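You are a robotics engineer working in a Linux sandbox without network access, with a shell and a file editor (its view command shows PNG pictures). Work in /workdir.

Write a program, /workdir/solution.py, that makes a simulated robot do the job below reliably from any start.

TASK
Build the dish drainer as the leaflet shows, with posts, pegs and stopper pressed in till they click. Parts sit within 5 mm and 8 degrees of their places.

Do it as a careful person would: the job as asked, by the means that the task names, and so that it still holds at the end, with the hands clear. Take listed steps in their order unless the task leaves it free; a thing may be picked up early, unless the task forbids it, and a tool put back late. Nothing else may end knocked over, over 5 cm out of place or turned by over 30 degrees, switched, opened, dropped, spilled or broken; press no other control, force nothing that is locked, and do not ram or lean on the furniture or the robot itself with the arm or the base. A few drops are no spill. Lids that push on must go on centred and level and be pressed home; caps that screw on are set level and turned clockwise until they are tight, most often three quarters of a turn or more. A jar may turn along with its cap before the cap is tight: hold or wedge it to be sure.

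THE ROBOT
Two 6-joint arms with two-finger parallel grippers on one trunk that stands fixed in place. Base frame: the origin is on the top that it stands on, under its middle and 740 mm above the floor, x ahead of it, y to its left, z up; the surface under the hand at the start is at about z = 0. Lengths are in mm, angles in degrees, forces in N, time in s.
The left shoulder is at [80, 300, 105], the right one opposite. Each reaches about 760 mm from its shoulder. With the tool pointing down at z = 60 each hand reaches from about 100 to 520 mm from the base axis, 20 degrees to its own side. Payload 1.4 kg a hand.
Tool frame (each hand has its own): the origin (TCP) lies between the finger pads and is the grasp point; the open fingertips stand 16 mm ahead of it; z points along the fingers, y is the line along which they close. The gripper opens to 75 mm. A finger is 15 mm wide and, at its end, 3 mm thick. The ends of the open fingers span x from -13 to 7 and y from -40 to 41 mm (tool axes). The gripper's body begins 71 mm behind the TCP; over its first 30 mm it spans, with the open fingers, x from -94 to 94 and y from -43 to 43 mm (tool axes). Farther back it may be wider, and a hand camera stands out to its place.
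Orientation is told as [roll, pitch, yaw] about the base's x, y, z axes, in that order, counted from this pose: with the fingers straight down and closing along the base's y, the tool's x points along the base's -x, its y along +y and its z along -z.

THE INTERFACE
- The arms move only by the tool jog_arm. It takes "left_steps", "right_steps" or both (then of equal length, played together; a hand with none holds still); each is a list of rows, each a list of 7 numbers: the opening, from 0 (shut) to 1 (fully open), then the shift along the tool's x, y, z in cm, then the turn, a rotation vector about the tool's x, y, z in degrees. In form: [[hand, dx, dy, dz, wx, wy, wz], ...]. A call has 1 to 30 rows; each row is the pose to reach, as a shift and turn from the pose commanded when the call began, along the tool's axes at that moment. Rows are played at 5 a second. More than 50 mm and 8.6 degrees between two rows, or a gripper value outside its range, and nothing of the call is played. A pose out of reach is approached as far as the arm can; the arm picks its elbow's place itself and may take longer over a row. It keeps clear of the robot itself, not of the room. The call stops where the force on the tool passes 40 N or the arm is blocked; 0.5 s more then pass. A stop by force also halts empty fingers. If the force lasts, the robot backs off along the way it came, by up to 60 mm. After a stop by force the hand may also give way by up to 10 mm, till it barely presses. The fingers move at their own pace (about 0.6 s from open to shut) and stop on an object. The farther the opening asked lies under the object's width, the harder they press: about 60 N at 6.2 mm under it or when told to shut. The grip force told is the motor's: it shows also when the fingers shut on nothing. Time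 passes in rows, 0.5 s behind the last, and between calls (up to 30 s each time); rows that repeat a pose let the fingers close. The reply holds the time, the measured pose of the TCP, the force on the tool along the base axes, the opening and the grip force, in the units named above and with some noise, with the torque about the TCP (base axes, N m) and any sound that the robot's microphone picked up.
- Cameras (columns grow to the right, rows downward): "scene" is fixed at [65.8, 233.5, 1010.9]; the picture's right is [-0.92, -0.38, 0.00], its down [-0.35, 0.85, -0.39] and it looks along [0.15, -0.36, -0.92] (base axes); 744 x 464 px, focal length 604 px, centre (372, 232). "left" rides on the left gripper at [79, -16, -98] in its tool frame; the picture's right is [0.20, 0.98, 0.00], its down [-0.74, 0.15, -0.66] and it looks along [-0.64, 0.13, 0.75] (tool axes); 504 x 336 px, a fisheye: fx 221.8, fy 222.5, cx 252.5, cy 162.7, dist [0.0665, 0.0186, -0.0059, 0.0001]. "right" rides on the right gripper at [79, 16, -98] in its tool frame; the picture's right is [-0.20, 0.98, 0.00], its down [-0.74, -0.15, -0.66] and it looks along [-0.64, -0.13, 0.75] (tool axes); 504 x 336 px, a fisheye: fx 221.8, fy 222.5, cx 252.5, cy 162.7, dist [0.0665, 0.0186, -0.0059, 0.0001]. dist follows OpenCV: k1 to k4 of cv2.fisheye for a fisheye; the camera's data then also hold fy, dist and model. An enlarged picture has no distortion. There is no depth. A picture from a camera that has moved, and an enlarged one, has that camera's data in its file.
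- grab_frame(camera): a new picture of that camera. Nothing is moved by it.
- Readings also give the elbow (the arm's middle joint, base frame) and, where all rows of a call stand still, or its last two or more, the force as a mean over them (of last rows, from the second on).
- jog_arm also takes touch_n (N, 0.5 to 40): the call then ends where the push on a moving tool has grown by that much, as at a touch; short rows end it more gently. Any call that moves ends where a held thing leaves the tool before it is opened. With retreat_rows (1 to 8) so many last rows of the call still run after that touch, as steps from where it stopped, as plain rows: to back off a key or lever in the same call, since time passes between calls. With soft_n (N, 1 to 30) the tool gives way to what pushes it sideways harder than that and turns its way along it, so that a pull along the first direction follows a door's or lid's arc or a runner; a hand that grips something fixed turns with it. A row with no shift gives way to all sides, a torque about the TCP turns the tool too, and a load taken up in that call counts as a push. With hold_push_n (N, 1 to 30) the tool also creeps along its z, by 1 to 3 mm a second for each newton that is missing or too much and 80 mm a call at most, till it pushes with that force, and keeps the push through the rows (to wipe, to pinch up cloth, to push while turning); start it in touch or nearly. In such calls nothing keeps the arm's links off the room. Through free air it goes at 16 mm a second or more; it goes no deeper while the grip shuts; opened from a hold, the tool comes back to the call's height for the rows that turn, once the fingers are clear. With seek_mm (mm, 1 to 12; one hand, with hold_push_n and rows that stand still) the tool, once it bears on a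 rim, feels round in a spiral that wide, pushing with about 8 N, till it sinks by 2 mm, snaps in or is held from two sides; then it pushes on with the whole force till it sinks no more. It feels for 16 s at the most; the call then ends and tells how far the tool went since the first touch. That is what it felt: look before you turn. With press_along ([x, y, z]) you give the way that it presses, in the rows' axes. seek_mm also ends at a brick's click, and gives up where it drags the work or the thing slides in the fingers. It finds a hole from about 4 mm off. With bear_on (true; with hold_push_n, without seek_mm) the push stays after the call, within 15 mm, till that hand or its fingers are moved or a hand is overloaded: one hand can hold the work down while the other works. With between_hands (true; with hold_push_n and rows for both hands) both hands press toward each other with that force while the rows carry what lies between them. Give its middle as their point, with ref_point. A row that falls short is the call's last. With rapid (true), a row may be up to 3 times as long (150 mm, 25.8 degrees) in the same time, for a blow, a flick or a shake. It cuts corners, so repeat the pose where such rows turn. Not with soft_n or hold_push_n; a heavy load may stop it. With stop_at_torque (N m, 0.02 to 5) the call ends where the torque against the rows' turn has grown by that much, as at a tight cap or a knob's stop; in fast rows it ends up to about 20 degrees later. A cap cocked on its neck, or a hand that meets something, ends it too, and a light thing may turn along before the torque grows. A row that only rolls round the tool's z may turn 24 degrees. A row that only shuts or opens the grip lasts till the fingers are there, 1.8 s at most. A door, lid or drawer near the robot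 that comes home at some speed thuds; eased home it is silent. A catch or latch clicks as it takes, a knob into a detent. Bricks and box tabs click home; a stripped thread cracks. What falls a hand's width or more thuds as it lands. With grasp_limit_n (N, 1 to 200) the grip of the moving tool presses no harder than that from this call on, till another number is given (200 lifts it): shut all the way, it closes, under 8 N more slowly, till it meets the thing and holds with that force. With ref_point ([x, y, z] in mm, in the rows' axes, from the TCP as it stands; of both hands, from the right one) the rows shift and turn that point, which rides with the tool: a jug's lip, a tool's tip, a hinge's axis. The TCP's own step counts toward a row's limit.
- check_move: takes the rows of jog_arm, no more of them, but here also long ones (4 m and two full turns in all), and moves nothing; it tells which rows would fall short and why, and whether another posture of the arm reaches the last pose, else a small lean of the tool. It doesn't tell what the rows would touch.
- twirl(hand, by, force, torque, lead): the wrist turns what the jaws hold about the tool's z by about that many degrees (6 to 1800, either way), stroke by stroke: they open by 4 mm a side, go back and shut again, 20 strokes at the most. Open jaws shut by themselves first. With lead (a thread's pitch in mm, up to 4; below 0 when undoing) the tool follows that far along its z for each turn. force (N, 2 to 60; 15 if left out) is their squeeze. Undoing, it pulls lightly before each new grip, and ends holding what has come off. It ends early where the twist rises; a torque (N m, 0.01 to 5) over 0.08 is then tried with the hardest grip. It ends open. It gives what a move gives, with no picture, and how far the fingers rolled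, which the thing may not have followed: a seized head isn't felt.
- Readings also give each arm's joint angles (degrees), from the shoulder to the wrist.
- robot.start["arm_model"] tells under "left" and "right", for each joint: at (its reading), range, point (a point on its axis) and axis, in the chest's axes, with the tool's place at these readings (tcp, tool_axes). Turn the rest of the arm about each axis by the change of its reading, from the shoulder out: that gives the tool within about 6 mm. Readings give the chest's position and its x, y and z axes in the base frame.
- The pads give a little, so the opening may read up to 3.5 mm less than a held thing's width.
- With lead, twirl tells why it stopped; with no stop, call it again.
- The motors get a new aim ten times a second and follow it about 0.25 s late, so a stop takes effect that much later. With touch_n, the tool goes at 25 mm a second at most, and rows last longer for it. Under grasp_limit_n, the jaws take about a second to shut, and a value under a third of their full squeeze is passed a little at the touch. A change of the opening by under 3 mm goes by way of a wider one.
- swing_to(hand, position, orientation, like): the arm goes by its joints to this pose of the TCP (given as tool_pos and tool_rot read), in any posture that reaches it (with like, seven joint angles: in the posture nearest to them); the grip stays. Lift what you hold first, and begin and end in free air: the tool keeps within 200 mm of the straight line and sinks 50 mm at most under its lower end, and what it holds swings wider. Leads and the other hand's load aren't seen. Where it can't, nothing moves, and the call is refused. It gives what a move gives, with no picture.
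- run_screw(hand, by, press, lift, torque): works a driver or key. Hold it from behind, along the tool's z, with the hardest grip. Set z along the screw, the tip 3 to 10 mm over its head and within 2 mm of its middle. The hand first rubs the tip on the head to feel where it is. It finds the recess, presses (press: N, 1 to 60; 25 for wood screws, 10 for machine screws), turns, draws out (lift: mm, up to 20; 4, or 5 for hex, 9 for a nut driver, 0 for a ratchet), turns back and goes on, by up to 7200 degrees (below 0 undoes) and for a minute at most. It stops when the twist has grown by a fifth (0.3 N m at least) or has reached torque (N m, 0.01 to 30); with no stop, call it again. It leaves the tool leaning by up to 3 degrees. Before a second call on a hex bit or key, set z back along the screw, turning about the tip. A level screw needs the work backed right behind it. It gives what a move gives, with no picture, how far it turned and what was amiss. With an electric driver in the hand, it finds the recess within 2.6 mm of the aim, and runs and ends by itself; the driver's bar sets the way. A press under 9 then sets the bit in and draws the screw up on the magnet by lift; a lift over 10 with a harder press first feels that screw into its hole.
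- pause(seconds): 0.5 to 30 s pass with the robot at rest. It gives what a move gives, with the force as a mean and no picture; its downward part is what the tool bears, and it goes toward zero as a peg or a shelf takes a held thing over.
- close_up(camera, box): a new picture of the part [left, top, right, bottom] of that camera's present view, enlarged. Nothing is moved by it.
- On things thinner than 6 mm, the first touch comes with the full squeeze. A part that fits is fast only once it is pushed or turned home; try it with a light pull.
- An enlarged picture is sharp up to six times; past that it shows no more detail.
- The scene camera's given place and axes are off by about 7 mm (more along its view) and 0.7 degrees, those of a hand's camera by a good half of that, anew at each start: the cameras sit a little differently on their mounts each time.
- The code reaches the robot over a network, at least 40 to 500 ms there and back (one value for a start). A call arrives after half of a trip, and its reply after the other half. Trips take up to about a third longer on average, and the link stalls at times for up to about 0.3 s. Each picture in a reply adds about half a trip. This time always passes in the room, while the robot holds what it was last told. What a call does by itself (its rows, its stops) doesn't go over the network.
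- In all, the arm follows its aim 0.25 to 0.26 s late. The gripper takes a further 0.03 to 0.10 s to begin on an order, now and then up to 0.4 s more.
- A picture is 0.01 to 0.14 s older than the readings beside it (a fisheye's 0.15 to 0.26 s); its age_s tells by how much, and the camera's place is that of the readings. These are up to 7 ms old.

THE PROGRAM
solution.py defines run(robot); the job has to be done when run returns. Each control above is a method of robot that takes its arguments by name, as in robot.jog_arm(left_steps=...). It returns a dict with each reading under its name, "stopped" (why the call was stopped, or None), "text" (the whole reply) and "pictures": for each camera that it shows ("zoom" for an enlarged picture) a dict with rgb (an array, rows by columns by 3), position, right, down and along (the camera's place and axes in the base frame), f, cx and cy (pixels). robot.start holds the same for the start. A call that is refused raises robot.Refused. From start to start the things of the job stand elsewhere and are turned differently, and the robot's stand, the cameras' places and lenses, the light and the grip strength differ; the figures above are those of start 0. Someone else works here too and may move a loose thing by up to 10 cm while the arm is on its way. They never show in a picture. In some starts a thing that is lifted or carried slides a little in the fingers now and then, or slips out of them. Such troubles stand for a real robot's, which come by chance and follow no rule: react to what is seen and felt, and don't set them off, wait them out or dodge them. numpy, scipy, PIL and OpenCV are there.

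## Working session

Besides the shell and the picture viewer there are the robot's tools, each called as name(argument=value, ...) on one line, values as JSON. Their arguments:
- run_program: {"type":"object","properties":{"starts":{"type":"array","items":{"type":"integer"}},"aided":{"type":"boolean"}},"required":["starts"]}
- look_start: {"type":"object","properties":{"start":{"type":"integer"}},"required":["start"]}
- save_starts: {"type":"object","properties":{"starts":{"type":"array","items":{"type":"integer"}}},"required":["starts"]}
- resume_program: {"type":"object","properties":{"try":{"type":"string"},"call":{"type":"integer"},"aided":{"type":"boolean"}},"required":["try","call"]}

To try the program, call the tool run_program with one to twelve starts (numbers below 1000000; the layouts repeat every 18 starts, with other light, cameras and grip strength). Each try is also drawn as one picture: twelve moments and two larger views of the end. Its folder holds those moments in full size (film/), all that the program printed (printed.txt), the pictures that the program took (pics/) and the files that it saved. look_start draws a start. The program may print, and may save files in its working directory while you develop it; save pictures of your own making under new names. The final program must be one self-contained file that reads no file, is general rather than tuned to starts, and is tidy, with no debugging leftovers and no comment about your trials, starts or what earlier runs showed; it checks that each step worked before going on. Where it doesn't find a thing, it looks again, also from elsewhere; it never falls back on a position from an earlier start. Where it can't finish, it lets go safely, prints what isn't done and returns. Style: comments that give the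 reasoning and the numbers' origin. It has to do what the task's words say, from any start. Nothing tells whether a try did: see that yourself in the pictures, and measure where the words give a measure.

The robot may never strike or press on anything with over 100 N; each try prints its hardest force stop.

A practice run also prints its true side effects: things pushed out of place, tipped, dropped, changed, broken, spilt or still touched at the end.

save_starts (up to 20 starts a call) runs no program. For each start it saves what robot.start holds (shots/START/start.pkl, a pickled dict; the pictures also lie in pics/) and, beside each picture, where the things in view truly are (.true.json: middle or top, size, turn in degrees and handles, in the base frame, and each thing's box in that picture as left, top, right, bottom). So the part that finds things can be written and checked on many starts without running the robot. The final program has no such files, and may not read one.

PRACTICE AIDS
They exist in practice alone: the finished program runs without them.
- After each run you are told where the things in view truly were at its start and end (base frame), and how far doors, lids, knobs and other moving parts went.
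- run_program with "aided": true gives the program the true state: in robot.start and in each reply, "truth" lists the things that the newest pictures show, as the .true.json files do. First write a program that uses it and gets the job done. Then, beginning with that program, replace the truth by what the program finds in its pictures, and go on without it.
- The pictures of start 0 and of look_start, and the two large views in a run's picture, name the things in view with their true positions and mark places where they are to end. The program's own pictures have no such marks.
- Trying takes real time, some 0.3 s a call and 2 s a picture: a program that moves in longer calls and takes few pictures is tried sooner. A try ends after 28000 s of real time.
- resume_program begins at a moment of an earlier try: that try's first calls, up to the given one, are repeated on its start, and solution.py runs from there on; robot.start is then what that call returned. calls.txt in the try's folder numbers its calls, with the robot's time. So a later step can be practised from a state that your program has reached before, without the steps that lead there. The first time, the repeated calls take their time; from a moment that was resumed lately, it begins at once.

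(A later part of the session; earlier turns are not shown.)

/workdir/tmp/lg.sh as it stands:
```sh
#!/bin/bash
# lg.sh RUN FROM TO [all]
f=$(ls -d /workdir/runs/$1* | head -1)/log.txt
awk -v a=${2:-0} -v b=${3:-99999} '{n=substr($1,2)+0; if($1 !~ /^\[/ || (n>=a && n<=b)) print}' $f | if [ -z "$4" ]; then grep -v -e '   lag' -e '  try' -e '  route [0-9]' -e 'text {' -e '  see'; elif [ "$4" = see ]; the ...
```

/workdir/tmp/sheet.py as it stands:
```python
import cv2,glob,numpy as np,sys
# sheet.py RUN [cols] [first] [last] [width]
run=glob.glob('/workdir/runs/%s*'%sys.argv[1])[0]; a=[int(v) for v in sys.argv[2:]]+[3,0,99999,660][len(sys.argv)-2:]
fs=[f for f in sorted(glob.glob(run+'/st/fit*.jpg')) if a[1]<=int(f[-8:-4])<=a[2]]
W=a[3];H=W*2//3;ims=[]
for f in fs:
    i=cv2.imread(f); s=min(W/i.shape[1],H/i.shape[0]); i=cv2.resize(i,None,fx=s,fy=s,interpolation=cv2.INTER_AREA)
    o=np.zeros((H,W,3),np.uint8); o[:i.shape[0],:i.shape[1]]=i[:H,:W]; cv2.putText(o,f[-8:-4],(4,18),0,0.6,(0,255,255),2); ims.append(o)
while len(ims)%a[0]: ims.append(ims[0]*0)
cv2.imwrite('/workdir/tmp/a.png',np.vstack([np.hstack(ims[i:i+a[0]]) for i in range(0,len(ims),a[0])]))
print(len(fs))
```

```bash
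cd /workdir && tmp/lg.sh 022_start28 12 62 see; echo ...; tmp/lg.sh 022_start28 203 216 all;  echo ...; tmp/lg.sh 022_start28 255 280 see
```

```text
[12 45]   see right tray 0.91 490 [-2.26 -5.75 -2.27 -1.25 -0.19  1.72] [404.59 -72.99   0.03] True
[12 45]   see right rack 0.86 131 [ 0.1   0.03 -0.06  0.01 -0.01  0.02] [ 475.05 -347.97    0.01] True
[12 45]   see right long rail 1.0 95 [ 0.27 -0.14 -0.19 -0.04  0.   -0.03] [272.69 -61.31  -0.02] True
[12 45]   see right long rail 1.0 88 [ 0.24 -0.09 -0.33 -0.06 -0.   -0.02] [228.52 -56.41  -0.03] True
[12 45]   see right cup 0.84 73 [-0.23  0.1  -0.16 -0.05 -0.06  0.29] [156.82 -77.72   0.  ] True
[13 49] PLAN stopper right 0.3 [ 0.  0. 35.] [ 0.17  0.   -0.98] [187.28  82.36   0.02] [-0.  0.  1.] 
[13 49]  near 4.6 24.2
[15 59]   see right tray 0.8 203 [-4.9   0.12 -1.23 -0.27  1.4  -0.03] [404.05 -71.88   0.04] True
[15 59]   see right holder 0.79 86 [ 0.1  -0.09  0.37  0.06  0.13 -0.13] [457.24 203.22   0.02] True
[15 59]   see right long rail 1.0 105 [ 0.39  0.13 -0.09  0.02 -0.11 -0.11] [272.31 -59.88  -0.01] True
[15 59]   see right long rail 1.0 106 [ 0.43  0.27  0.    0.01 -0.05 -0.1 ] [228.19 -54.91  -0.03] True
[15 59]   see right short rail 1.0 86 [ 0.12  0.1   0.1  -0.02  0.12 -0.13] [411.82 140.09   0.04] True
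[15 59]   see right stopper 0.0 0 [0. 0. 0. 0. 0. 0.] [187.17  83.95   0.02] False
[15 59] TROUBLE not where it was: stopper
[15 59] MARK trouble
[29 85]   see scene tray 0.96 572 [-0.12 -0.03  0.16  0.03  0.03 -0.01] [403.9  -71.92   0.03] True
[29 85]   see scene holder 0.89 245 [ 0.    0.02  0.06  0.03 -0.04  0.02] [457.15 203.06  -0.03] True
[29 85]   see scene rack 0.95 535 [-0.09 -0.02  0.06  0.    0.05 -0.01] [ 473.82 -346.91   -0.01] True
[29 85]   see scene long rail 1.0 121 [-0.01  0.02 -0.05 -0.01 -0.01  0.01] [272.22 -60.03  -0.01] True
[29 85]   see scene long rail 1.0 122 [-0.02 -0.01 -0.04 -0.01 -0.    0.01] [228.29 -54.93  -0.06] True
[29 85]   see scene short rail 1.0 79 [ 0.01 -0.06 -0.02  0.    0.    0.02] [411.88 139.97   0.04] True
[29 85]   see scene short rail 1.0 32 [ 0.01 -0.02 -0.03 -0.    0.    0.01] [360.45 283.36  -0.  ] True
[29 85]   see scene cup 1.0 82 [ 0.24 -0.01 -0.09 -0.02  0.   -0.22] [156.87 -76.48   0.03] True
[29 85]   see scene cup 0.92 70 [-0.   -0.03 -0.03  0.01  0.   -0.02] [ 294.51 -382.13   -0.01] True
[29 88]  look at [132.45 131.08  10.4 ] ['stopper']
[31 97]   see left tray 0.68 220 [ 2.38 -3.05 -1.08 -0.2  -0.05 -0.22] [403.38 -71.24   0.03] True
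[31 97]   see left holder 0.87 80 [ 0.85 -1.24 -0.67 -0.01 -0.05  0.02] [456.55 202.91  -0.04] True
[31 97]   see left rack 0.7 185 [ 1.37  0.43 -0.34 -0.01  0.07  0.15] [ 474.67 -346.44   -0.01] True
[31 97]   see left long rail 1.0 89 [-0.13  0.02  0.14  0.03  0.02  0.04] [271.84 -60.41   0.02] True
[31 97]   see left long rail 1.0 73 [-0.24 -0.07  0.22  0.03 -0.02  0.03] [227.86 -55.59  -0.  ] True
[31 97]   see left short rail 1.0 66 [-0.05 -0.15 -0.13 -0.    0.01  0.02] [410.45 140.12   0.03] True
[31 97]   see left short rail 1.0 71 [ 0.31 -0.14 -0.46 -0.04  0.05 -0.09] [358.93 283.03  -0.01] True
[31 97]   see left cup 0.88 72 [ 0.35 -0.06  0.66 -0.    0.13  0.19] [157.23 -77.69   0.17] True
[35 115]   see right stopper 0.97 28 [-3.59  4.11 -5.72  0.52  0.66  0.57] [121.36 144.05  13.64] True
[35 118] PLAN stopper left 17.3 [-7.01  0.    2.12] [0.97 0.   0.26] [121.36 144.05  13.64] [ 0.56 -0.81 -0.18] 
[35 118]  near 2.1 24.7
[38 131]   see left holder 0.83 123 [ 0.19 -3.89  1.59 -0.64 -0.3  -0.07] [455.28 202.83   0.  ] True
[38 131]   see left short rail 0.95 72 [ 0.11 -0.03 -0.13 -0.03  0.17  0.14] [410.19 139.39   0.04] True
[38 131]   see left short rail 0.98 79 [ 0.43 -0.45 -1.08 -0.22  0.19 -0.14] [359.22 282.26  -0.09] True
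[38 131]   WIDER stopper 0.69 27
[38 131]   see left stopper 0.93 37 [-2.37 -0.97 -1.9  -0.49 -1.99  0.36] [120.11 144.46  16.32] True
[38 131]  pre [ 0.55 -0.44 -3.33 -0.1  -2.32 -1.39]
[39 134]  at [-0.41 -0.5  -1.71 -0.01 -0.39  0.11] [-0.1 -0.8  0.1]
[40 137]  shut 8.6 [-0.97 -0.43 -1.96 -0.22 -0.37  0.11] [-0.3 -1.8 -0.7]
[41 139] PLAN stopper right 4.0 [ 0.  0. 41.] [ 0.17  0.   -0.98] [121.6  143.16  40.91] [ 0.57 -0.81 -0.14] HANDOVER
[43 147]   see left tray 0.77 317 [ 1.77  0.9   2.51 -0.21 -0.73  0.34] [402.86 -73.11  -0.07] True
[43 147]   see left rack 0.55 197 [-0.31 -0.13  1.05 -0.13  0.04 -0.02] [ 472.68 -347.91    0.04] True
[43 147]   see left long rail 1.0 90 [-0.1   0.12  0.12  0.03  0.04 -0.  ] [271.27 -61.12  -0.06] True
[43 147]   see left long rail 0.98 64 [-0.    0.34  0.26  0.02  0.03 -0.05] [227.29 -56.06  -0.03] True
[43 147]   see left cup 0.71 35 [-0.17 -0.03  0.39 -0.02  0.03 -0.13] [ 293.34 -383.15    0.07] True
[43 147]   see left stopper 0.0 0 [0. 0. 0. 0. 0. 0.] [267.26  41.65 218.43] False
[43 148]  near 3.4 40.0
[45 157]   see right holder 0.84 126 [-1.71 -0.9  -2.51 -0.14  0.32 -0.04] [456.19 201.88   0.03] True
[45 157]   see right long rail 1.0 115 [-0.22  0.93  0.15  0.09  0.   -0.01] [271.08 -61.19  -0.06] True
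[45 157]   see right long rail 1.0 126 [-0.21 -0.13 -0.23 -0.03  0.01  0.05] [227.13 -56.12  -0.05] True
[45 157]   see right short rail 1.0 48 [ 0.03 -0.07 -0.1  -0.01  0.    0.  ] [410.79 138.65   0.01] True
[45 157]   see right short rail 1.0 18 [ 0.02  0.03  0.19  0.02 -0.02  0.01] [359.64 282.03  -0.02] True
[45 157]   see right cup 0.94 82 [-0.16  0.19 -0.21 -0.03 -0.04  0.14] [155.75 -77.25   0.2 ] True
[45 157]   see right stopper 0.42 8 [ 1.95 -2.48  2.13  0.11  0.57  0.  ] [267.11  41.73 219.1 ] False
[45 157]  pre [2.49 1.56 0.32 0.21 0.05 0.3 ]
[46 163]  at [-0.9   0.58  0.38  0.07 -0.23 -0.44] [ 0.8 -0.8  1.5]
[47 164]  shut 13.9 [-1.36  2.34  0.22  0.09  0.02 -0.81] [ 2.  -0.8  1.5]
[49 170]  put cost [0.]
[49 170]  near 1.6 14.0
[52 185]   see right tray 0.93 819 [-0.04 -0.33 -2.24 -0.13 -0.09  0.23] [402.18 -73.13  -0.31] True
[52 185]   see right stopper 0.95 21 [ 0.71  0.02  2.94  0.08 -0.88  0.  ] [ 405.42 -123.83   39.73] True
[52 185]  tips [[2.4, -1.0, 33.1]] 0.86
[53 189]  aim  [[-0.3, -0.7, 19.4]]
[54 192]   see right tray 0.92 827 [-0.28 -1.15 -0.2  -0.07 -0.04  0.09] [401.81 -72.94  -0.31] True
[54 192]  tips [[0.7, -1.3, 19.8]] 0.86
[55 195]  aim  [[-0.8, 0.4, 17.0]]
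[56 198]   see right tray 0.92 829 [-0.29 -0.1   0.14  0.04  0.02 -0.  ] [401.75 -72.86  -0.31] True
[56 198]  tips [[-0.6, 0.4, 17.2]] 0.85
[57 203]   text {'hold_push_n': 5, 'press_along': [0.150130405921735, -0.007135657836890253, 0.9886404521386983]} | heard: snap
[57 203]  pushed [[0.6, -0.3, -1.9]] [0.3 0.1 6.8] True
[57 203]  in [[0.6, -0.3, -1.9]] [0.3 0.1 6.8] True
[60 210] MARK done 0 stopper
[61 212] PLAN hoop right 1.3 [ 0.  0. 74.] [-0.25  0.17 -0.95] [ 381.05 -348.45    7.08] [0. 0. 1.] 
[61 212]  near 1.7 16.8
...
[203 729]    lag [ 0.27 -0.83  1.52 -0.45  0.14  0.1 ] [ 1. -1.  1. -1.  1.  1.] band [0.04 0.13 0.07 0.42 0.43 0.52] bias [-0.06  0.16  0.01 -0.28 -0.05  0.04] [-3.3  6.  -2.2]
[203 729]  aim  [[2.6, -2.4, 17.9]]
[204 731]   see left tray 0.89 440 [ 2.01 -1.8   0.08  0.03 -0.11 -0.3 ] [402.84 -74.36  -0.05] True
[204 731]  tips [[2.4, 0.4, 17.5]] 0.98
[205 735]    lag [-0.01 -0.19 -0.43  0.37 -0.12  0.02] [ 1. -1.  1. -1.  1.  1.] band [0.04 0.13 0.07 0.42 0.43 0.52] bias [-0.06  0.16  0.01 -0.28 -0.05  0.04] [ 3.7 -6.   1. ]
[205 735]  aim  [[-0.4, -0.5, 14.3]]
[206 737]   see left tray 0.88 425 [ 0.58  0.25  1.42  0.09 -0.24 -0.04] [402.94 -74.39  -0.04] True
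[206 737]  tips [[-1.0, -0.3, 12.3]] 0.98
[207 744]   text {'hold_push_n': 5, 'press_along': [0.5676126504289485, -0.028951563196870898, 0.8227865373603788]} | heard: snap
[207 744]  pushed [[-0.5, -0.7, -0.6]] [-2.4  3.7  4.3] True
[207 744]  in [[-0.5, -0.7, -0.6]] [-2.4  3.7  4.3] True
[210 751] MARK done 8 post
[211 753] PLAN post left 0.2 [ 0.  0. 44.] [ 0.34  0.   -0.94] [454.32 202.19   7.  ] [ 0. -0.  1.] 
[211 753]  near 1.8 18.8
[211 757]   route 3 -12.6 -4.5 [33.02  0.55]
[211 757] TROUBLE no free way for the right arm
[211 757] MARK trouble
...
[257 909]   see left tray 0.91 278 [ 0.59  2.76 -0.91  0.06 -0.02  0.58] [402.23 -75.65   0.27] True
[257 909]   see left peg 0.66 29 [ 0.53 -0.37 -0.17 -0.14 -0.09  0.01] [ 446.08 -124.56   32.13] True
[257 910]  tips [[-4.7, -2.6, 25.3]] 1.43
[261 938]   see right tray 0.84 259 [-2.09 -0.5  -0.72 -0.05  0.02  0.23] [402.94 -74.46   0.19] True
[262 941]   see right tray 0.95 463 [ 0.29 -0.01 -0.1  -0.07 -0.01  0.08] [402.98 -74.54   0.2 ] True
[262 942]   see right peg 0.03 4 [ 1.84  0.09 -0.14  0.02 -0.31 -0.03] [ 447.21 -123.94   32.39] False
[262 942]  aside [[-4.1, -2.8, 25.6]] 1.44 True
[263 947]  aim  [[2.0, 0.7, 22.8]]
[264 949]   see left tray 0.89 257 [ 0.45 -0.21 -0.17  0.09 -0.07 -0.14] [402.94 -74.47   0.17] True
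[264 949]  tips [[1.6, 1.6, 22.6]] 1.41
[265 954]  aim  [[1.5, 0.7, 19.9]]
[266 956]   see left tray 0.89 273 [-0.03  0.11 -0.01  0.09 -0.07 -0.04] [402.87 -74.36   0.16] True
[266 956]  tips [[1.2, 0.7, 19.7]] 1.4
[267 963]   text {'hold_push_n': 5, 'press_along': [0.6647104428128742, -0.030909980601396186, 0.7464613856822965]} | 
[267 963]  pushed [[8.8, 0.1, 14.0]] [ 1.2 -1.8  8.2] False
[267 963]  in [[8.8, 0.1, 14.0]] [ 1.2 -1.8  8.2] False
[270 971]   see left tray 0.88 192 [ 1.09  0.1  -0.06  0.04 -0.03 -0.04] [402.87 -75.29   0.14] True
[270 972]   see left peg 0.73 44 [ 0.71  0.23 -0.01  0.13 -0.19 -0.  ] [ 458.52 -130.53   39.09] True
[270 972]  tips [[8.2, 0.9, 32.4]] 1.17
[271 975]   see right tray 0.84 270 [-0.68  0.23 -0.04  0.05 -0.05 -0.02] [403.09 -74.75   0.13] True
[272 978]   see right tray 0.96 458 [ 0.12  0.18  0.14 -0.07  0.02  0.06] [403.19 -74.83   0.16] True
[272 978]   see right peg 0.0 0 [0. 0. 0. 0. 0. 0.] [ 458.76 -130.26   39.09] False
[272 978]  aside [[8.2, 0.7, 32.4]] 1.12 True
[273 983]  aim  [[0.9, 0.9, 17.4]]
[274 986]   see left tray 0.86 274 [ 0.33  0.45  0.8   0.19 -0.17 -0.02] [403.12 -74.73   0.16] True
[274 986]  tips [[0.5, 0.8, 16.5]] 1.1
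[275 993]   text {'hold_push_n': 5, 'press_along': [0.6633519779549285, -0.02775059647034716, 0.7477927906437878]} | 
[275 993]  pushed [[-1.0, 0.7, 5.8]] [ 2.2 -1.9  7.3] False
[276 998]   text {'hold_push_n': 20, 'press_along': [0.6623739830819089, -0.02778476614095765, 0.7486579414570445]} | heard: snap
[276 998]  in [[7.9, 0.3, -2.6]] [-4.5  3.6 14.1] True
[279 1005] MARK done 11 peg
[280 1007] PLAN peg left 0.9 [ 0.  0. 68.] [ 0.47  0.   -0.88] [587.34 204.08   6.17] [ 0. -0.  1.] 
[280 1007]  near 1.9 16.6
```

```bash
cd /workdir && tmp/lg.sh 022_start28 402 448 all;  echo ...; tmp/lg.sh 022_start21 210 296 see
```

```text
[402 1500]    lag [ 0.31  0.3  -0.22  0.35 -0.09  0.34] [ 1. -1. -1.  1.  1.  1.] band [0.04 0.22 0.13 0.5  0.44 0.44] bias [-0.11 -0.16  0.06 -0.18 -0.07 -0.1 ] [ 0.5 -0.2 -2.6]
[403 1502]   see right tray 0.59 67 [-0.62 -0.54 -0.02  0.02  0.02  0.05] [406.6  -79.17  -1.17] True
[403 1502]   see right short rail 0.95 132 [ 0.16  0.6  -0.3  -0.64 -0.19  0.16] [ 409.7  -221.76   73.28] True
[403 1503] MARK done 17 short rail
[404 1506] PLAN short rail left 3.8 [-79.     0.    19.55] [ 0.57  0.   -0.82] [358.07 282.44   0.12] [0. 0. 1.] 
[404 1506]  near 1.7 7.2
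[404 1506]   route 3 0.0 7.2 [40.    7.19]
[405 1514]   STOP left hand out of reach, approached as far as the arm can: row 30 (row 30: the arm would meet the robot's body; short by 9.0 mm and 2.0 degrees)
[406 1515] TROUBLE out of reach
[406 1515] MARK trouble
[409 1519]   STOP left hand out of reach, approached as far as the arm can: row 1 (row 1: the arm would meet the robot's body; short by 5.0 mm and 0.0 degrees)
[411 1522]   STOP left hand out of reach, approached as far as the arm can: row 8 (row 8: the arm would meet the robot's body; short by 7.0 mm and 2.0 degrees)
[412 1523] TROUBLE out of reach
[412 1523] MARK trouble
[420 1534] PLAN short rail left 4.4 [-64.64   0.    18.56] [ 0.71  0.   -0.71] [358.07 282.44   0.12] [0. 0. 1.] 
[420 1534]  near 2.0 18.0
[420 1535]   route 3 0.0 10.0 [10.02 18.03]
[421 1541]    lag [ 0.73 -0.02  0.18  0.27  0.51  0.24] [ 1. -1.  1. -1. -1. -1.] band [0.03 0.24 0.03 0.55 0.34 0.49] bias [-0.06  0.18 -0.31  0.19 -0.11  0.06] [-0.7 -0.8  1.4]
[422 1543]   see left holder 0.74 126 [ 0.48  1.4   0.61 -0.11 -0.17  0.28] [458.1  203.09  -0.19] True
[422 1543]   see left short rail 0.99 134 [ 0.31 -0.75 -0.08 -0.01  0.02  0.11] [358.42 281.76   0.11] True
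[422 1544]  pre [ 1.83  0.73  0.69 -0.16  0.34 -0.41]
[423 1547]    lag [-0.09 -0.21  0.41 -0.74 -0.01 -0.02] [ 1.  1.  1. -1.  1.  1.] band [0.15 0.24 0.07 0.5  0.24 0.44] bias [ 0.14  0.17 -0.25  0.28  0.07  0.15] [ 2.2 -1.1  0.4]
[423 1547]  at [-0.56 -0.63  0.46  0.15 -0.49  0.  ] [ 2.2 -1.1  0.4]
[424 1549]  shut 16.9 [-0.28 -0.83  0.34  0.16 -0.41  0.  ] [2.1 0.2 1.2]
[425 1551]  put cost [0.73]
[425 1551]  near 2.1 16.1
[425 1551]   route 3 0.0 10.0 [ 9.96 16.12]
[426 1561]    lag [ 0.02 -0.21  0.17 -0.38 -0.49 -0.34] [-1.  1. -1.  1. -1. -1.] band [0.13 0.2  0.15 0.61 0.24 0.44] bias [ 0.11  0.1  -0.11  0.08  0.06  0.14] [-0.6  3.6 -1.3]
[427 1563]   see left tray 0.64 101 [ 1.7   1.5   1.44  0.21 -0.04 -0.17] [407.56 -80.2   -1.13] True
[427 1563]   WIDER short rail 0.74 92
[427 1563]   see left short rail 0.79 104 [-6.53 -0.76  1.15  0.19  0.07 -0.86] [396.66  62.4  103.64] True
[427 1564]  tips [[-10.2, -1.7, 28.0], [-10.1, 1.8, 30.5]] 1.35
[429 1569]   see scene tray 0.8 130 [-0.35  0.91  0.05  0.02  0.    0.02] [408.44 -79.84  -1.12] True
[429 1570]   see scene short rail 0.99 407 [ 5.25  0.7  -0.65 -0.69 -0.29  0.31] [402.2   63.49 102.77] True
[429 1570]  above [[-5.5, -0.8, 27.5], [-5.5, 2.0, 29.1]] 0.6
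[430 1575]    lag [-0.26  0.09 -0.16  0.18  0.31 -0.06] [ 1.  1.  1. -1.  1.  1.] band [0.13 0.16 0.11 0.54 0.34 0.5 ] bias [ 0.12  0.02 -0.05 -0.05 -0.11  0.02] [-0.3 -1.2  1.8]
[430 1575]  aim  [[1.2, 2.7, 21.8], [1.3, 1.8, 21.2]]
[431 1577]   see left tray 0.64 96 [-0.1   0.3   0.16  0.03 -0.02  0.  ] [408.76 -79.73  -1.03] True
[431 1578]  tips [[0.7, 2.9, 21.2], [0.7, 1.9, 20.9]] 0.65
[432 1582]    lag [ 0.19 -0.14 -0.07 -0.23  0.2   0.25] [ 1.  1.  1. -1.  1.  1.] band [0.07 0.18 0.08 0.5  0.4  0.49] bias [ 0.02  0.06 -0.1   0.01 -0.   -0.  ] [0.5 0.5 1.4]
[432 1582]  aim  [[-1.1, 1.3, 19.2], [-1.1, 0.7, 19.6]]
[433 1584]   see left tray 0.56 93 [-0.34  0.43  0.19  0.05  0.02  0.03] [408.76 -79.73  -1.03] True
[433 1584]  tips [[-1.5, 0.4, 18.6], [-1.5, 0.5, 19.4]] 0.67
[435 1595]   see left tray 0.45 86 [ 0.31  0.72 -0.1   0.1   0.05 -0.1 ] [408.77 -79.73  -1.03] True
[435 1595]   see left short rail 0.58 72 [-0.05 -0.17  0.18  0.03  0.13 -0.01] [405.55  63.68  81.23] True
[437 1606]   see scene tray 0.79 126 [ 0.07 -0.14 -0.02 -0.   -0.01 -0.  ] [408.69 -79.75  -1.02] True
[437 1606]   see scene short rail 0.99 387 [ 1.16  0.11 -0.42  0.08 -0.18  0.09] [406.66  63.8   80.74] True
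[437 1607]  above [[-0.9, 0.8, 6.0], [-0.9, 0.9, 6.7]] 0.52
[437 1607]  half [[-0.9, 0.8, 6.0], [-0.9, 0.9, 6.7]] [-0.6 -1.7  0.8]
[438 1618]  in [[-0.9, -0.4, 5.2], [-0.9, 0.4, 6.0]] [-1.   0.1  1.2] True
[440 1624]    lag [ 0.21 -0.13  0.38 -0.55 -0.18  0.38] [-1. -1. -1.  1. -1. -1.] band [0.11 0.15 0.07 0.55 0.44 0.54] bias [ 0.09  0.01 -0.13 -0.07  0.07  0.09] [ 1.2  0.  -2.4]
[441 1626]   see left tray 0.57 55 [ 0.2  -0.88  0.06  0.03 -0.03  0.14] [407.91 -79.79  -1.05] True
[441 1626]   see left short rail 0.57 109 [ 0.69  0.45 -0.46  1.41  0.01 -0.24] [406.93  63.38  74.14] True
[441 1627] MARK done 18 short rail
[441 1627]   route 3 0.0 18.2 [18.24 40.  ]
[442 1630]   route 1 0.0 40.0 [40. 40.]
[443 1634]    lag [ 0.25  0.3  -0.41  0.22  0.07  0.4 ] [-1.  1. -1.  1. -1.  1.] band [0.1  0.16 0.17 0.57 0.42 0.51] bias [ 0.   -0.05 -0.02 -0.06 -0.1   0.01] [-1.3  0.3 -1.9]
[445 1637]   see right tray 0.73 655 [-0.81 -1.39 -0.19  0.03  0.12 -0.04] [407.55 -79.74  -1.15] True
[445 1637]   see right long rail 1.0 158 [ 0.03 -0.44 -0.16 -2.04 -0.03 -0.04] [325.96 -80.8   60.09] True
[445 1638]   see right long rail 0.95 168 [ 0.01 -0.01 -0.08  0.05  0.01  0.01] [490.81 -78.8   58.61] True
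[445 1638]   see right short rail 0.88 105 [-0.24  0.11 -0.16  0.02  0.04  0.03] [ 409.94 -222.39   73.16] True
[445 1638]   see right short rail 0.71 25 [ 0.04  0.07  0.06 -0.03 -0.03  0.03] [406.63  63.45  74.17] True
[445 1638]   see right cup 0.82 54 [ 0.36 -0.03  0.03 -0.05 -0.05 -0.12] [ 443.25 -182.48    3.15] True
[445 1638]   see right cup 0.75 39 [-0.32  0.11  0.03 -0.01  0.05 -0.12] [ 374.67 -184.28    3.8 ] True
[445 1638]   see right hoop 0.75 74 [-0.27  0.06 -0.02 -0.02 -0.03  0.06] [408.28 -96.56   5.97] True
[445 1638]   see right hoop 0.63 55 [ 0.07  0.01 -0.07 -0.01  0.06  0.  ] [407.59 -70.09   5.88] True
[445 1638]   see right hoop 0.69 57 [-0.03  0.01 -0.04  0.03  0.08  0.05] [407.37 -42.73   6.07] True
[445 1638]   see right hoop 0.58 49 [ 0.03 -0.1  -0.05  0.05  0.03  0.01] [407.   -15.74   6.18] True
[445 1638]   see right hoop 0.68 55 [ 0.07  0.01 -0.06  0.03  0.04  0.  ] [406.7   11.2    6.25] True
[445 1638]   see right hoop 0.66 29 [-0.02 -0.09 -0.03  0.03 -0.    0.01] [406.31  38.32   6.35] True
[446 1641]   route 1 0.0 40.0 [40. 40.]
[447 1643]    lag [ 0.13 -0.1   0.17  0.09 -0.2  -0.08] [1. 1. 1. 1. 1. 1.] band [0.07 0.18 0.03 0.44 0.47 0.46] bias [ 0.16 -0.04  0.   -0.26  0.01  0.22] [-0.3  0.   0.8]
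[447 1643]   route 1 0.0 40.0 [40. 40.]
[448 1646]    lag [-0.66  0.1  -0.06 -0.37  0.03 -0.82] [-1. -1.  1.  1.  1. -1.] band [0.05 0.22 0.25 0.62 0.41 0.59] bias [ 0.09  0.06 -0.16  0.02 -0.08  0.15] [2.9 0.  2.4]
...
[210 696] MARK done 10 post
[211 698] PLAN peg right 0.2 [ 0.  0. 86.] [ 0.34  0.   -0.94] [416.4  -45.53   6.81] [0. 0. 1.] 
[211 698]  near 1.8 18.0
[213 707]   see right holder 0.97 148 [-0.05  1.17 -0.26  0.11  0.1  -0.23] [328.66 -51.05  -0.06] True
[213 707]   see right peg 0.96 43 [-0.12 -0.01 -0.01  0.16  0.12  0.  ] [416.4  -45.08   6.72] True
[213 707]  pre [ 0.32  2.66  0.86 -0.04  0.3   0.44]
[214 710]  at [ 0.2  -1.03  0.18  0.25 -0.09 -0.02] [-2.  -1.   0.6]
[215 712]  shut 13.5 [ 0.23 -0.78 -0.15  0.27 -0.08  0.07] [-2.8 -1.4  1.2]
[216 715]  put cost [0.]
[216 715]  near 2.6 14.0
[218 726]   see right tray 0.89 357 [ 0.25 -0.24 -0.    0.11 -0.04 -0.15] [ 363.31 -349.55   -0.76] True
[218 726]   see right peg 0.51 27 [ 0.67 -0.47  0.53 -0.39 -0.06 -0.  ] [ 415.43 -397.5    33.66] True
[218 727]  tips [[-0.2, -1.3, 27.9]] 1.47
[222 753]   see left tray 0.58 108 [ 0.14  4.14  0.97  0.08 -0.06  0.25] [ 363.83 -350.18   -0.73] True
[223 757]   see left tray 0.45 155 [ 0.64 -0.65 -1.56 -0.29  0.08 -0.17] [ 363.84 -351.19   -0.78] True
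[223 757]   see left peg 0.91 64 [ 4.13  0.19 -1.14 -0.28 -0.46  0.06] [ 418.22 -400.23   31.93] True
[223 757]  aside [[2.8, -1.5, 26.3]] 0.92 True
[224 762]  aim  [[0.1, -0.1, 16.9]]
[225 763]   see right tray 0.9 385 [ 0.03  0.54  0.03  0.04 -0.08 -0.  ] [ 363.5  -351.27   -0.77] True
[225 764]  tips [[-0.1, -0.2, 16.7]] 0.92
[226 771]   text {'hold_push_n': 5, 'press_along': [0.2886866168489825, -0.022241592633191243, 0.9571652672393771]} | 
[226 771]  pushed [[-0.1, -0.0, 13.1]] [-4.3  1.3  5.9] False
[226 771]  in [[-0.1, -0.0, 13.1]] [-4.3  1.3  5.9] False
[229 778]   see right tray 0.89 344 [ 0.5  -0.07 -0.03  0.08 -0.06 -0.13] [ 363.17 -351.67   -0.79] True
[229 778]   see right peg 0.55 28 [-0.1   0.1   0.    0.05  0.   -0.  ] [ 416.61 -398.39   39.59] True
[229 779]  tips [[1.1, 0.6, 33.9]] 1.08
[230 781]   see left tray 0.57 114 [ 0.62  0.42  0.62  0.1  -0.    0.07] [ 363.46 -351.92   -0.75] True
[231 785]   see left tray 0.53 160 [ 0.17 -0.31 -0.58 -0.18 -0.02  0.  ] [ 363.29 -352.28   -0.79] True
[231 785]   see left peg 0.87 73 [ 0.86  0.19 -0.27 -0.04 -0.02  0.02] [ 417.38 -399.07   39.37] True
[231 785]  aside [[1.8, 0.6, 33.7]] 0.75 True
[232 789]  aim  [[0.7, -0.0, 18.3]]
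[233 791]   see right tray 0.87 370 [-1.01  0.73 -0.    0.05 -0.05  0.24] [ 363.42 -352.01   -0.8 ] True
[233 792]  tips [[0.2, -1.2, 18.4]] 0.76
[234 798]   text {'hold_push_n': 5, 'press_along': [0.286440061023729, -0.022446341729897925, 0.9578351910342754]} | 
[234 798]  pushed [[-0.8, -1.1, 12.3]] [ 0.3 -1.3 14.1] False
[235 838]   text {'hold_push_n': 8, 'press_along': [0.2862546375412866, -0.022405634505070965, 0.95789157529886], 'seek_mm': 5} | the right tool went since the first touch: [-0.7, 4.2, -0.3]
[235 838]  sought [[0.8, -0.4, 12.1]] [-4.  -1.7 11.7] False
[235 838]  in [[0.8, -0.4, 12.1]] [-4.  -1.7 11.7] False
[238 846]   see right tray 0.84 329 [ 0.38 -0.09 -0.11  0.02 -0.05 -0.09] [ 363.3  -352.26   -0.82] True
[238 846]   see right peg 0.48 24 [-0.17  0.03  0.09  0.04  0.01 -0.  ] [ 417.88 -400.16   38.9 ] True
[238 846]  tips [[2.5, -0.4, 33.3]] 1.04
[239 849]   see left tray 0.53 106 [ 0.7   0.22  0.77  0.06 -0.05  0.01] [ 363.45 -352.57   -0.78] True
[240 852]   see left tray 0.55 161 [ 0.1  -0.16 -0.3  -0.1  -0.03  0.03] [ 363.37 -352.77   -0.81] True
[240 852]   see left peg 0.89 72 [ 0.21  0.06 -0.05 -0.04  0.05  0.01] [ 418.1  -400.67   38.91] True
[240 853]  aside [[2.6, -0.3, 33.3]] 0.76 True
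[241 857]  aim  [[0.1, 1.1, 18.5]]
[242 859]   see right tray 0.88 376 [-0.68  0.46 -0.16  0.02 -0.    0.09] [ 363.49 -352.57   -0.83] True
[242 859]  tips [[0.2, 0.3, 18.6]] 0.78
[243 866]   text {'hold_push_n': 5, 'press_along': [0.2859908117319089, -0.02216363135137651, 0.9579760065107289]} | 
[243 866]  pushed [[-1.4, 0.4, 12.6]] [ 0.2 -0.5 14.6] False
[244 906]   text {'hold_push_n': 8, 'press_along': [0.2857224615362997, -0.022165909908464062, 0.9580560251945434], 'seek_mm': 5} | the right tool went since the first touch: [-0.7, 4.2, -0.2]
[244 906]  sought [[0.9, 2.3, 12.4]] [-3.  -1.8 10.3] False
[244 906]  in [[0.9, 2.3, 12.4]] [-3.  -1.8 10.3] False
[247 913]   see right tray 0.85 335 [-0.15 -0.03 -0.01  0.02 -0.05  0.04] [ 363.36 -352.37   -0.84] True
[247 913]   see right peg 0.56 28 [-0.23  0.19  0.09  0.21  0.05 -0.  ] [ 416.96 -397.95   39.83] True
[247 913]  tips [[1.0, 1.7, 34.2]] 1.0
[248 916]   see left tray 0.56 113 [ 0.41  0.29  0.53  0.07 -0.02  0.  ] [ 363.54 -352.57   -0.8 ] True
[249 919]   see left tray 0.54 160 [ 0.08 -0.18 -0.29 -0.1  -0.   -0.02] [ 363.46 -352.75   -0.83] True
[249 919]   see left peg 0.9 71 [-0.17 -0.01 -0.04 -0.06  0.2   0.01] [ 416.83 -398.34   39.81] True
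[249 920]  aside [[0.9, 1.7, 34.2]] 0.73 True
[250 924]  aim  [[-1.1, 0.1, 17.8]]
[251 925]   see right tray 0.87 372 [-0.6   0.72 -0.01  0.04  0.    0.1 ] [ 363.67 -352.57   -0.84] True
[251 926]  tips [[-1.5, -0.8, 17.6]] 0.74
[252 930]  aim  [[-0.1, 1.0, 16.7]]
[253 931]   see right tray 0.88 379 [ 0.12  0.22  0.09  0.03 -0.02 -0.04] [ 363.71 -352.57   -0.84] True
[253 932]  tips [[-0.1, 1.0, 16.7]] 0.74
[254 938]   text {'hold_push_n': 5, 'press_along': [0.2936289319886181, -0.020096277581975186, 0.955708213800934]} | 
[254 938]  pushed [[-0.6, 1.2, 12.5]] [ 1.5 -1.4 13.8] False
[255 973]   text {'hold_push_n': 8, 'press_along': [0.29364352932746957, -0.02009968473024151, 0.9557036571855589], 'seek_mm': 5} | the right tool went since the first touch: [4.1, -4.6, -9.9] / stopped in row 10 (right hand): it 
[255 973]  sought [[4.9, -1.3, 3.6]] [-0.6  0.6  3.5] False
[256 977]   text {'hold_push_n': 20, 'press_along': [0.2934419328267573, -0.02014713641574927, 0.9557645761133554]} | heard: snap
[256 977]  in [[4.1, -1.1, -2.4]] [-1.7  1.  22.5] True
[259 981] MARK done 11 peg
[260 984] PLAN peg right 0.2 [ 0.  0. 68.] [ 0.34  0.   -0.94] [462.12 -44.93   6.51] [ 0. -0.  1.] 
[260 984]  near 1.8 19.0
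[264 1004]   see right holder 0.95 117 [ 1.46  1.28 -0.05  0.16  0.05  0.11] [331.65 -52.07  -0.13] True
[264 1004]   see right peg 1.0 60 [-0.15  0.01 -0.17  0.14  0.04 -0.  ] [463.34 -43.78   6.34] True
[264 1004]  pre [-3.2  -0.01  2.44 -0.44 -0.03 -0.13]
[265 1008]  at [ 0.67 -0.69 -0.09 -0.03  0.02 -0.19] [ 0.5 -0.9  1.2]
[266 1010]  shut 14.1 [ 0.68 -1.15 -0.2  -0.02  0.02 -0.19] [-0.4 -0.2  3.5]
[267 1012]  put cost [0.]
[267 1012]  near 2.5 14.0
[270 1028]   see right tray 0.81 285 [-0.51  0.44 -0.06 -0.07 -0.03 -0.11] [ 364.15 -352.14   -0.8 ] True
[270 1028]   see right peg 0.67 31 [ 1.27 -0.21  0.29 -0.15 -0.3  -0.  ] [ 321.65 -407.61   34.28] True
[270 1029]  tips [[1.4, -0.3, 27.7]] 0.8
[271 1036]  aim  [[0.4, 0.5, 18.9]]
[272 1037]   see right tray 0.83 284 [ 0.16 -0.19 -0.1  -0.08 -0.   -0.  ] [ 364.15 -352.24   -0.79] True
[272 1038]  tips [[0.6, 0.6, 18.8]] 0.79
[273 1045]   text {'hold_push_n': 5, 'press_along': [0.29994637252237355, -0.006944331936147464, 0.9539307888230835]} | 
[273 1045]  pushed [[0.1, 0.3, 7.0]] [-1.  -0.7  4.5] False
[274 1050]   text {'hold_push_n': 20, 'press_along': [0.3003059055480401, -0.0070229252150778585, 0.9538170902297752]} | heard: snap
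[274 1050]  in [[-0.4, 0.3, -1.7]] [-2.9  0.6 22.6] True
[277 1055] MARK done 12 peg
[278 1057] PLAN cup right 0.9 [ 0.  0. 74.] [ 0.21  0.   -0.98] [ 109.78 -581.78    0.04] [ 0. -0.  1.] 
[278 1057]  near 2.0 10.5
[280 1065]   see right tray 0.81 188 [-0.59  0.85  0.29  0.02 -0.09  0.08] [ 364.83 -351.69   -0.77] True
[280 1065]   see right rack 0.98 89 [-1.65 -2.28 -0.23 -0.03  0.12 -0.22] [ 362.69 -596.55    0.56] True
[280 1065]   see right long rail 1.0 50 [-0.01 -0.1  -0.04  0.02 -0.    0.02] [ 228.56 -359.87   -0.08] True
[280 1065]   see right long rail 1.0 38 [ 0.03 -0.03 -0.04  0.01  0.    0.01] [ 192.53 -360.05   -0.02] True
[280 1065]   see right cup 0.77 17 [-0.64  0.55  0.09 -0.01 -0.01  0.47] [ 329.36 -704.92    0.01] True
[280 1065]   see right cup 0.96 146 [ 0.27  0.97  1.94  0.2  -0.21 -0.85] [ 109.63 -582.59    0.36] True
[280 1065]  pre [ 0.04 -0.59 -2.2   0.47  0.16  0.89]
[281 1068]  at [-0.87  0.29  0.99 -0.2  -0.07 -0.12] [-0.5 -0.1  1.1]
[282 1070]  shut 52.8 [-0.89  0.25  0.8  -0.22  0.02 -0.1 ] [ 0.2 -1.9  4.2]
[283 1073]  put cost [0.75]
[283 1073]  near 1.5 14.0
[285 1084]   see right tray 0.89 235 [ 2.18 -2.07 -0.42 -0.12 -0.17 -0.4 ] [ 364.32 -352.04   -1.28] True
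[285 1085]   see right cup 0.65 64 [-1.7  -0.28  0.61 -0.3   0.72 -0.22] [ 408.15 -449.48   29.42] True
[285 1085]  tips [[-3.7, 2.2, 25.6], [-3.3, 1.9, 26.5]] 0.96
[286 1090]  aim  [[0.2, 0.9, 16.1], [0.1, 1.0, 16.0]]
[287 1092]   see right tray 0.91 273 [-0.61 -0.18 -0.35 -0.05 -0.02  0.17] [ 364.2  -351.73   -1.31] True
[287 1092]  tips [[1.4, 0.9, 16.0], [1.3, 1.0, 16.0]] 0.95
[288 1096]  aim  [[0.5, 0.0, 16.1], [0.6, -0.0, 16.0]]
[289 1098]   see right tray 0.92 265 [ 0.07  0.25 -0.07  0.02 -0.11  0.05] [ 364.2  -351.67   -1.31] True
[289 1098]  tips [[1.0, -0.1, 15.8], [1.2, -0.2, 15.7]] 0.94
[290 1105]   text {'hold_push_n': 5, 'press_along': [0.21529100159012055, 0.026454663601269367, 0.9761915464743927]} | 
[290 1105]  pushed [[0.2, -1.1, 8.0], [0.2, -1.1, 8.0]] [1.2 0.  4.6] False
[290 1105]  in [[0.2, -1.1, 8.0], [0.2, -1.1, 8.0]] [1.2 0.  4.6] False
[293 1114]   see right tray 0.92 244 [ 0.39  0.19 -0.    0.05 -0.1  -0.04] [ 364.19 -351.89   -1.31] True
[293 1114]   see right cup 0.61 60 [-0.27  0.07  0.13  0.04  0.1   0.01] [ 405.45 -453.18   32.36] True
[293 1114]  tips [[0.1, -0.9, 28.8], [0.3, -1.0, 29.0]] 0.93
```

```bash
cd /workdir && python3 tmp/sheet.py 022_start21 2 218 231 1000
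```

```text
7
```

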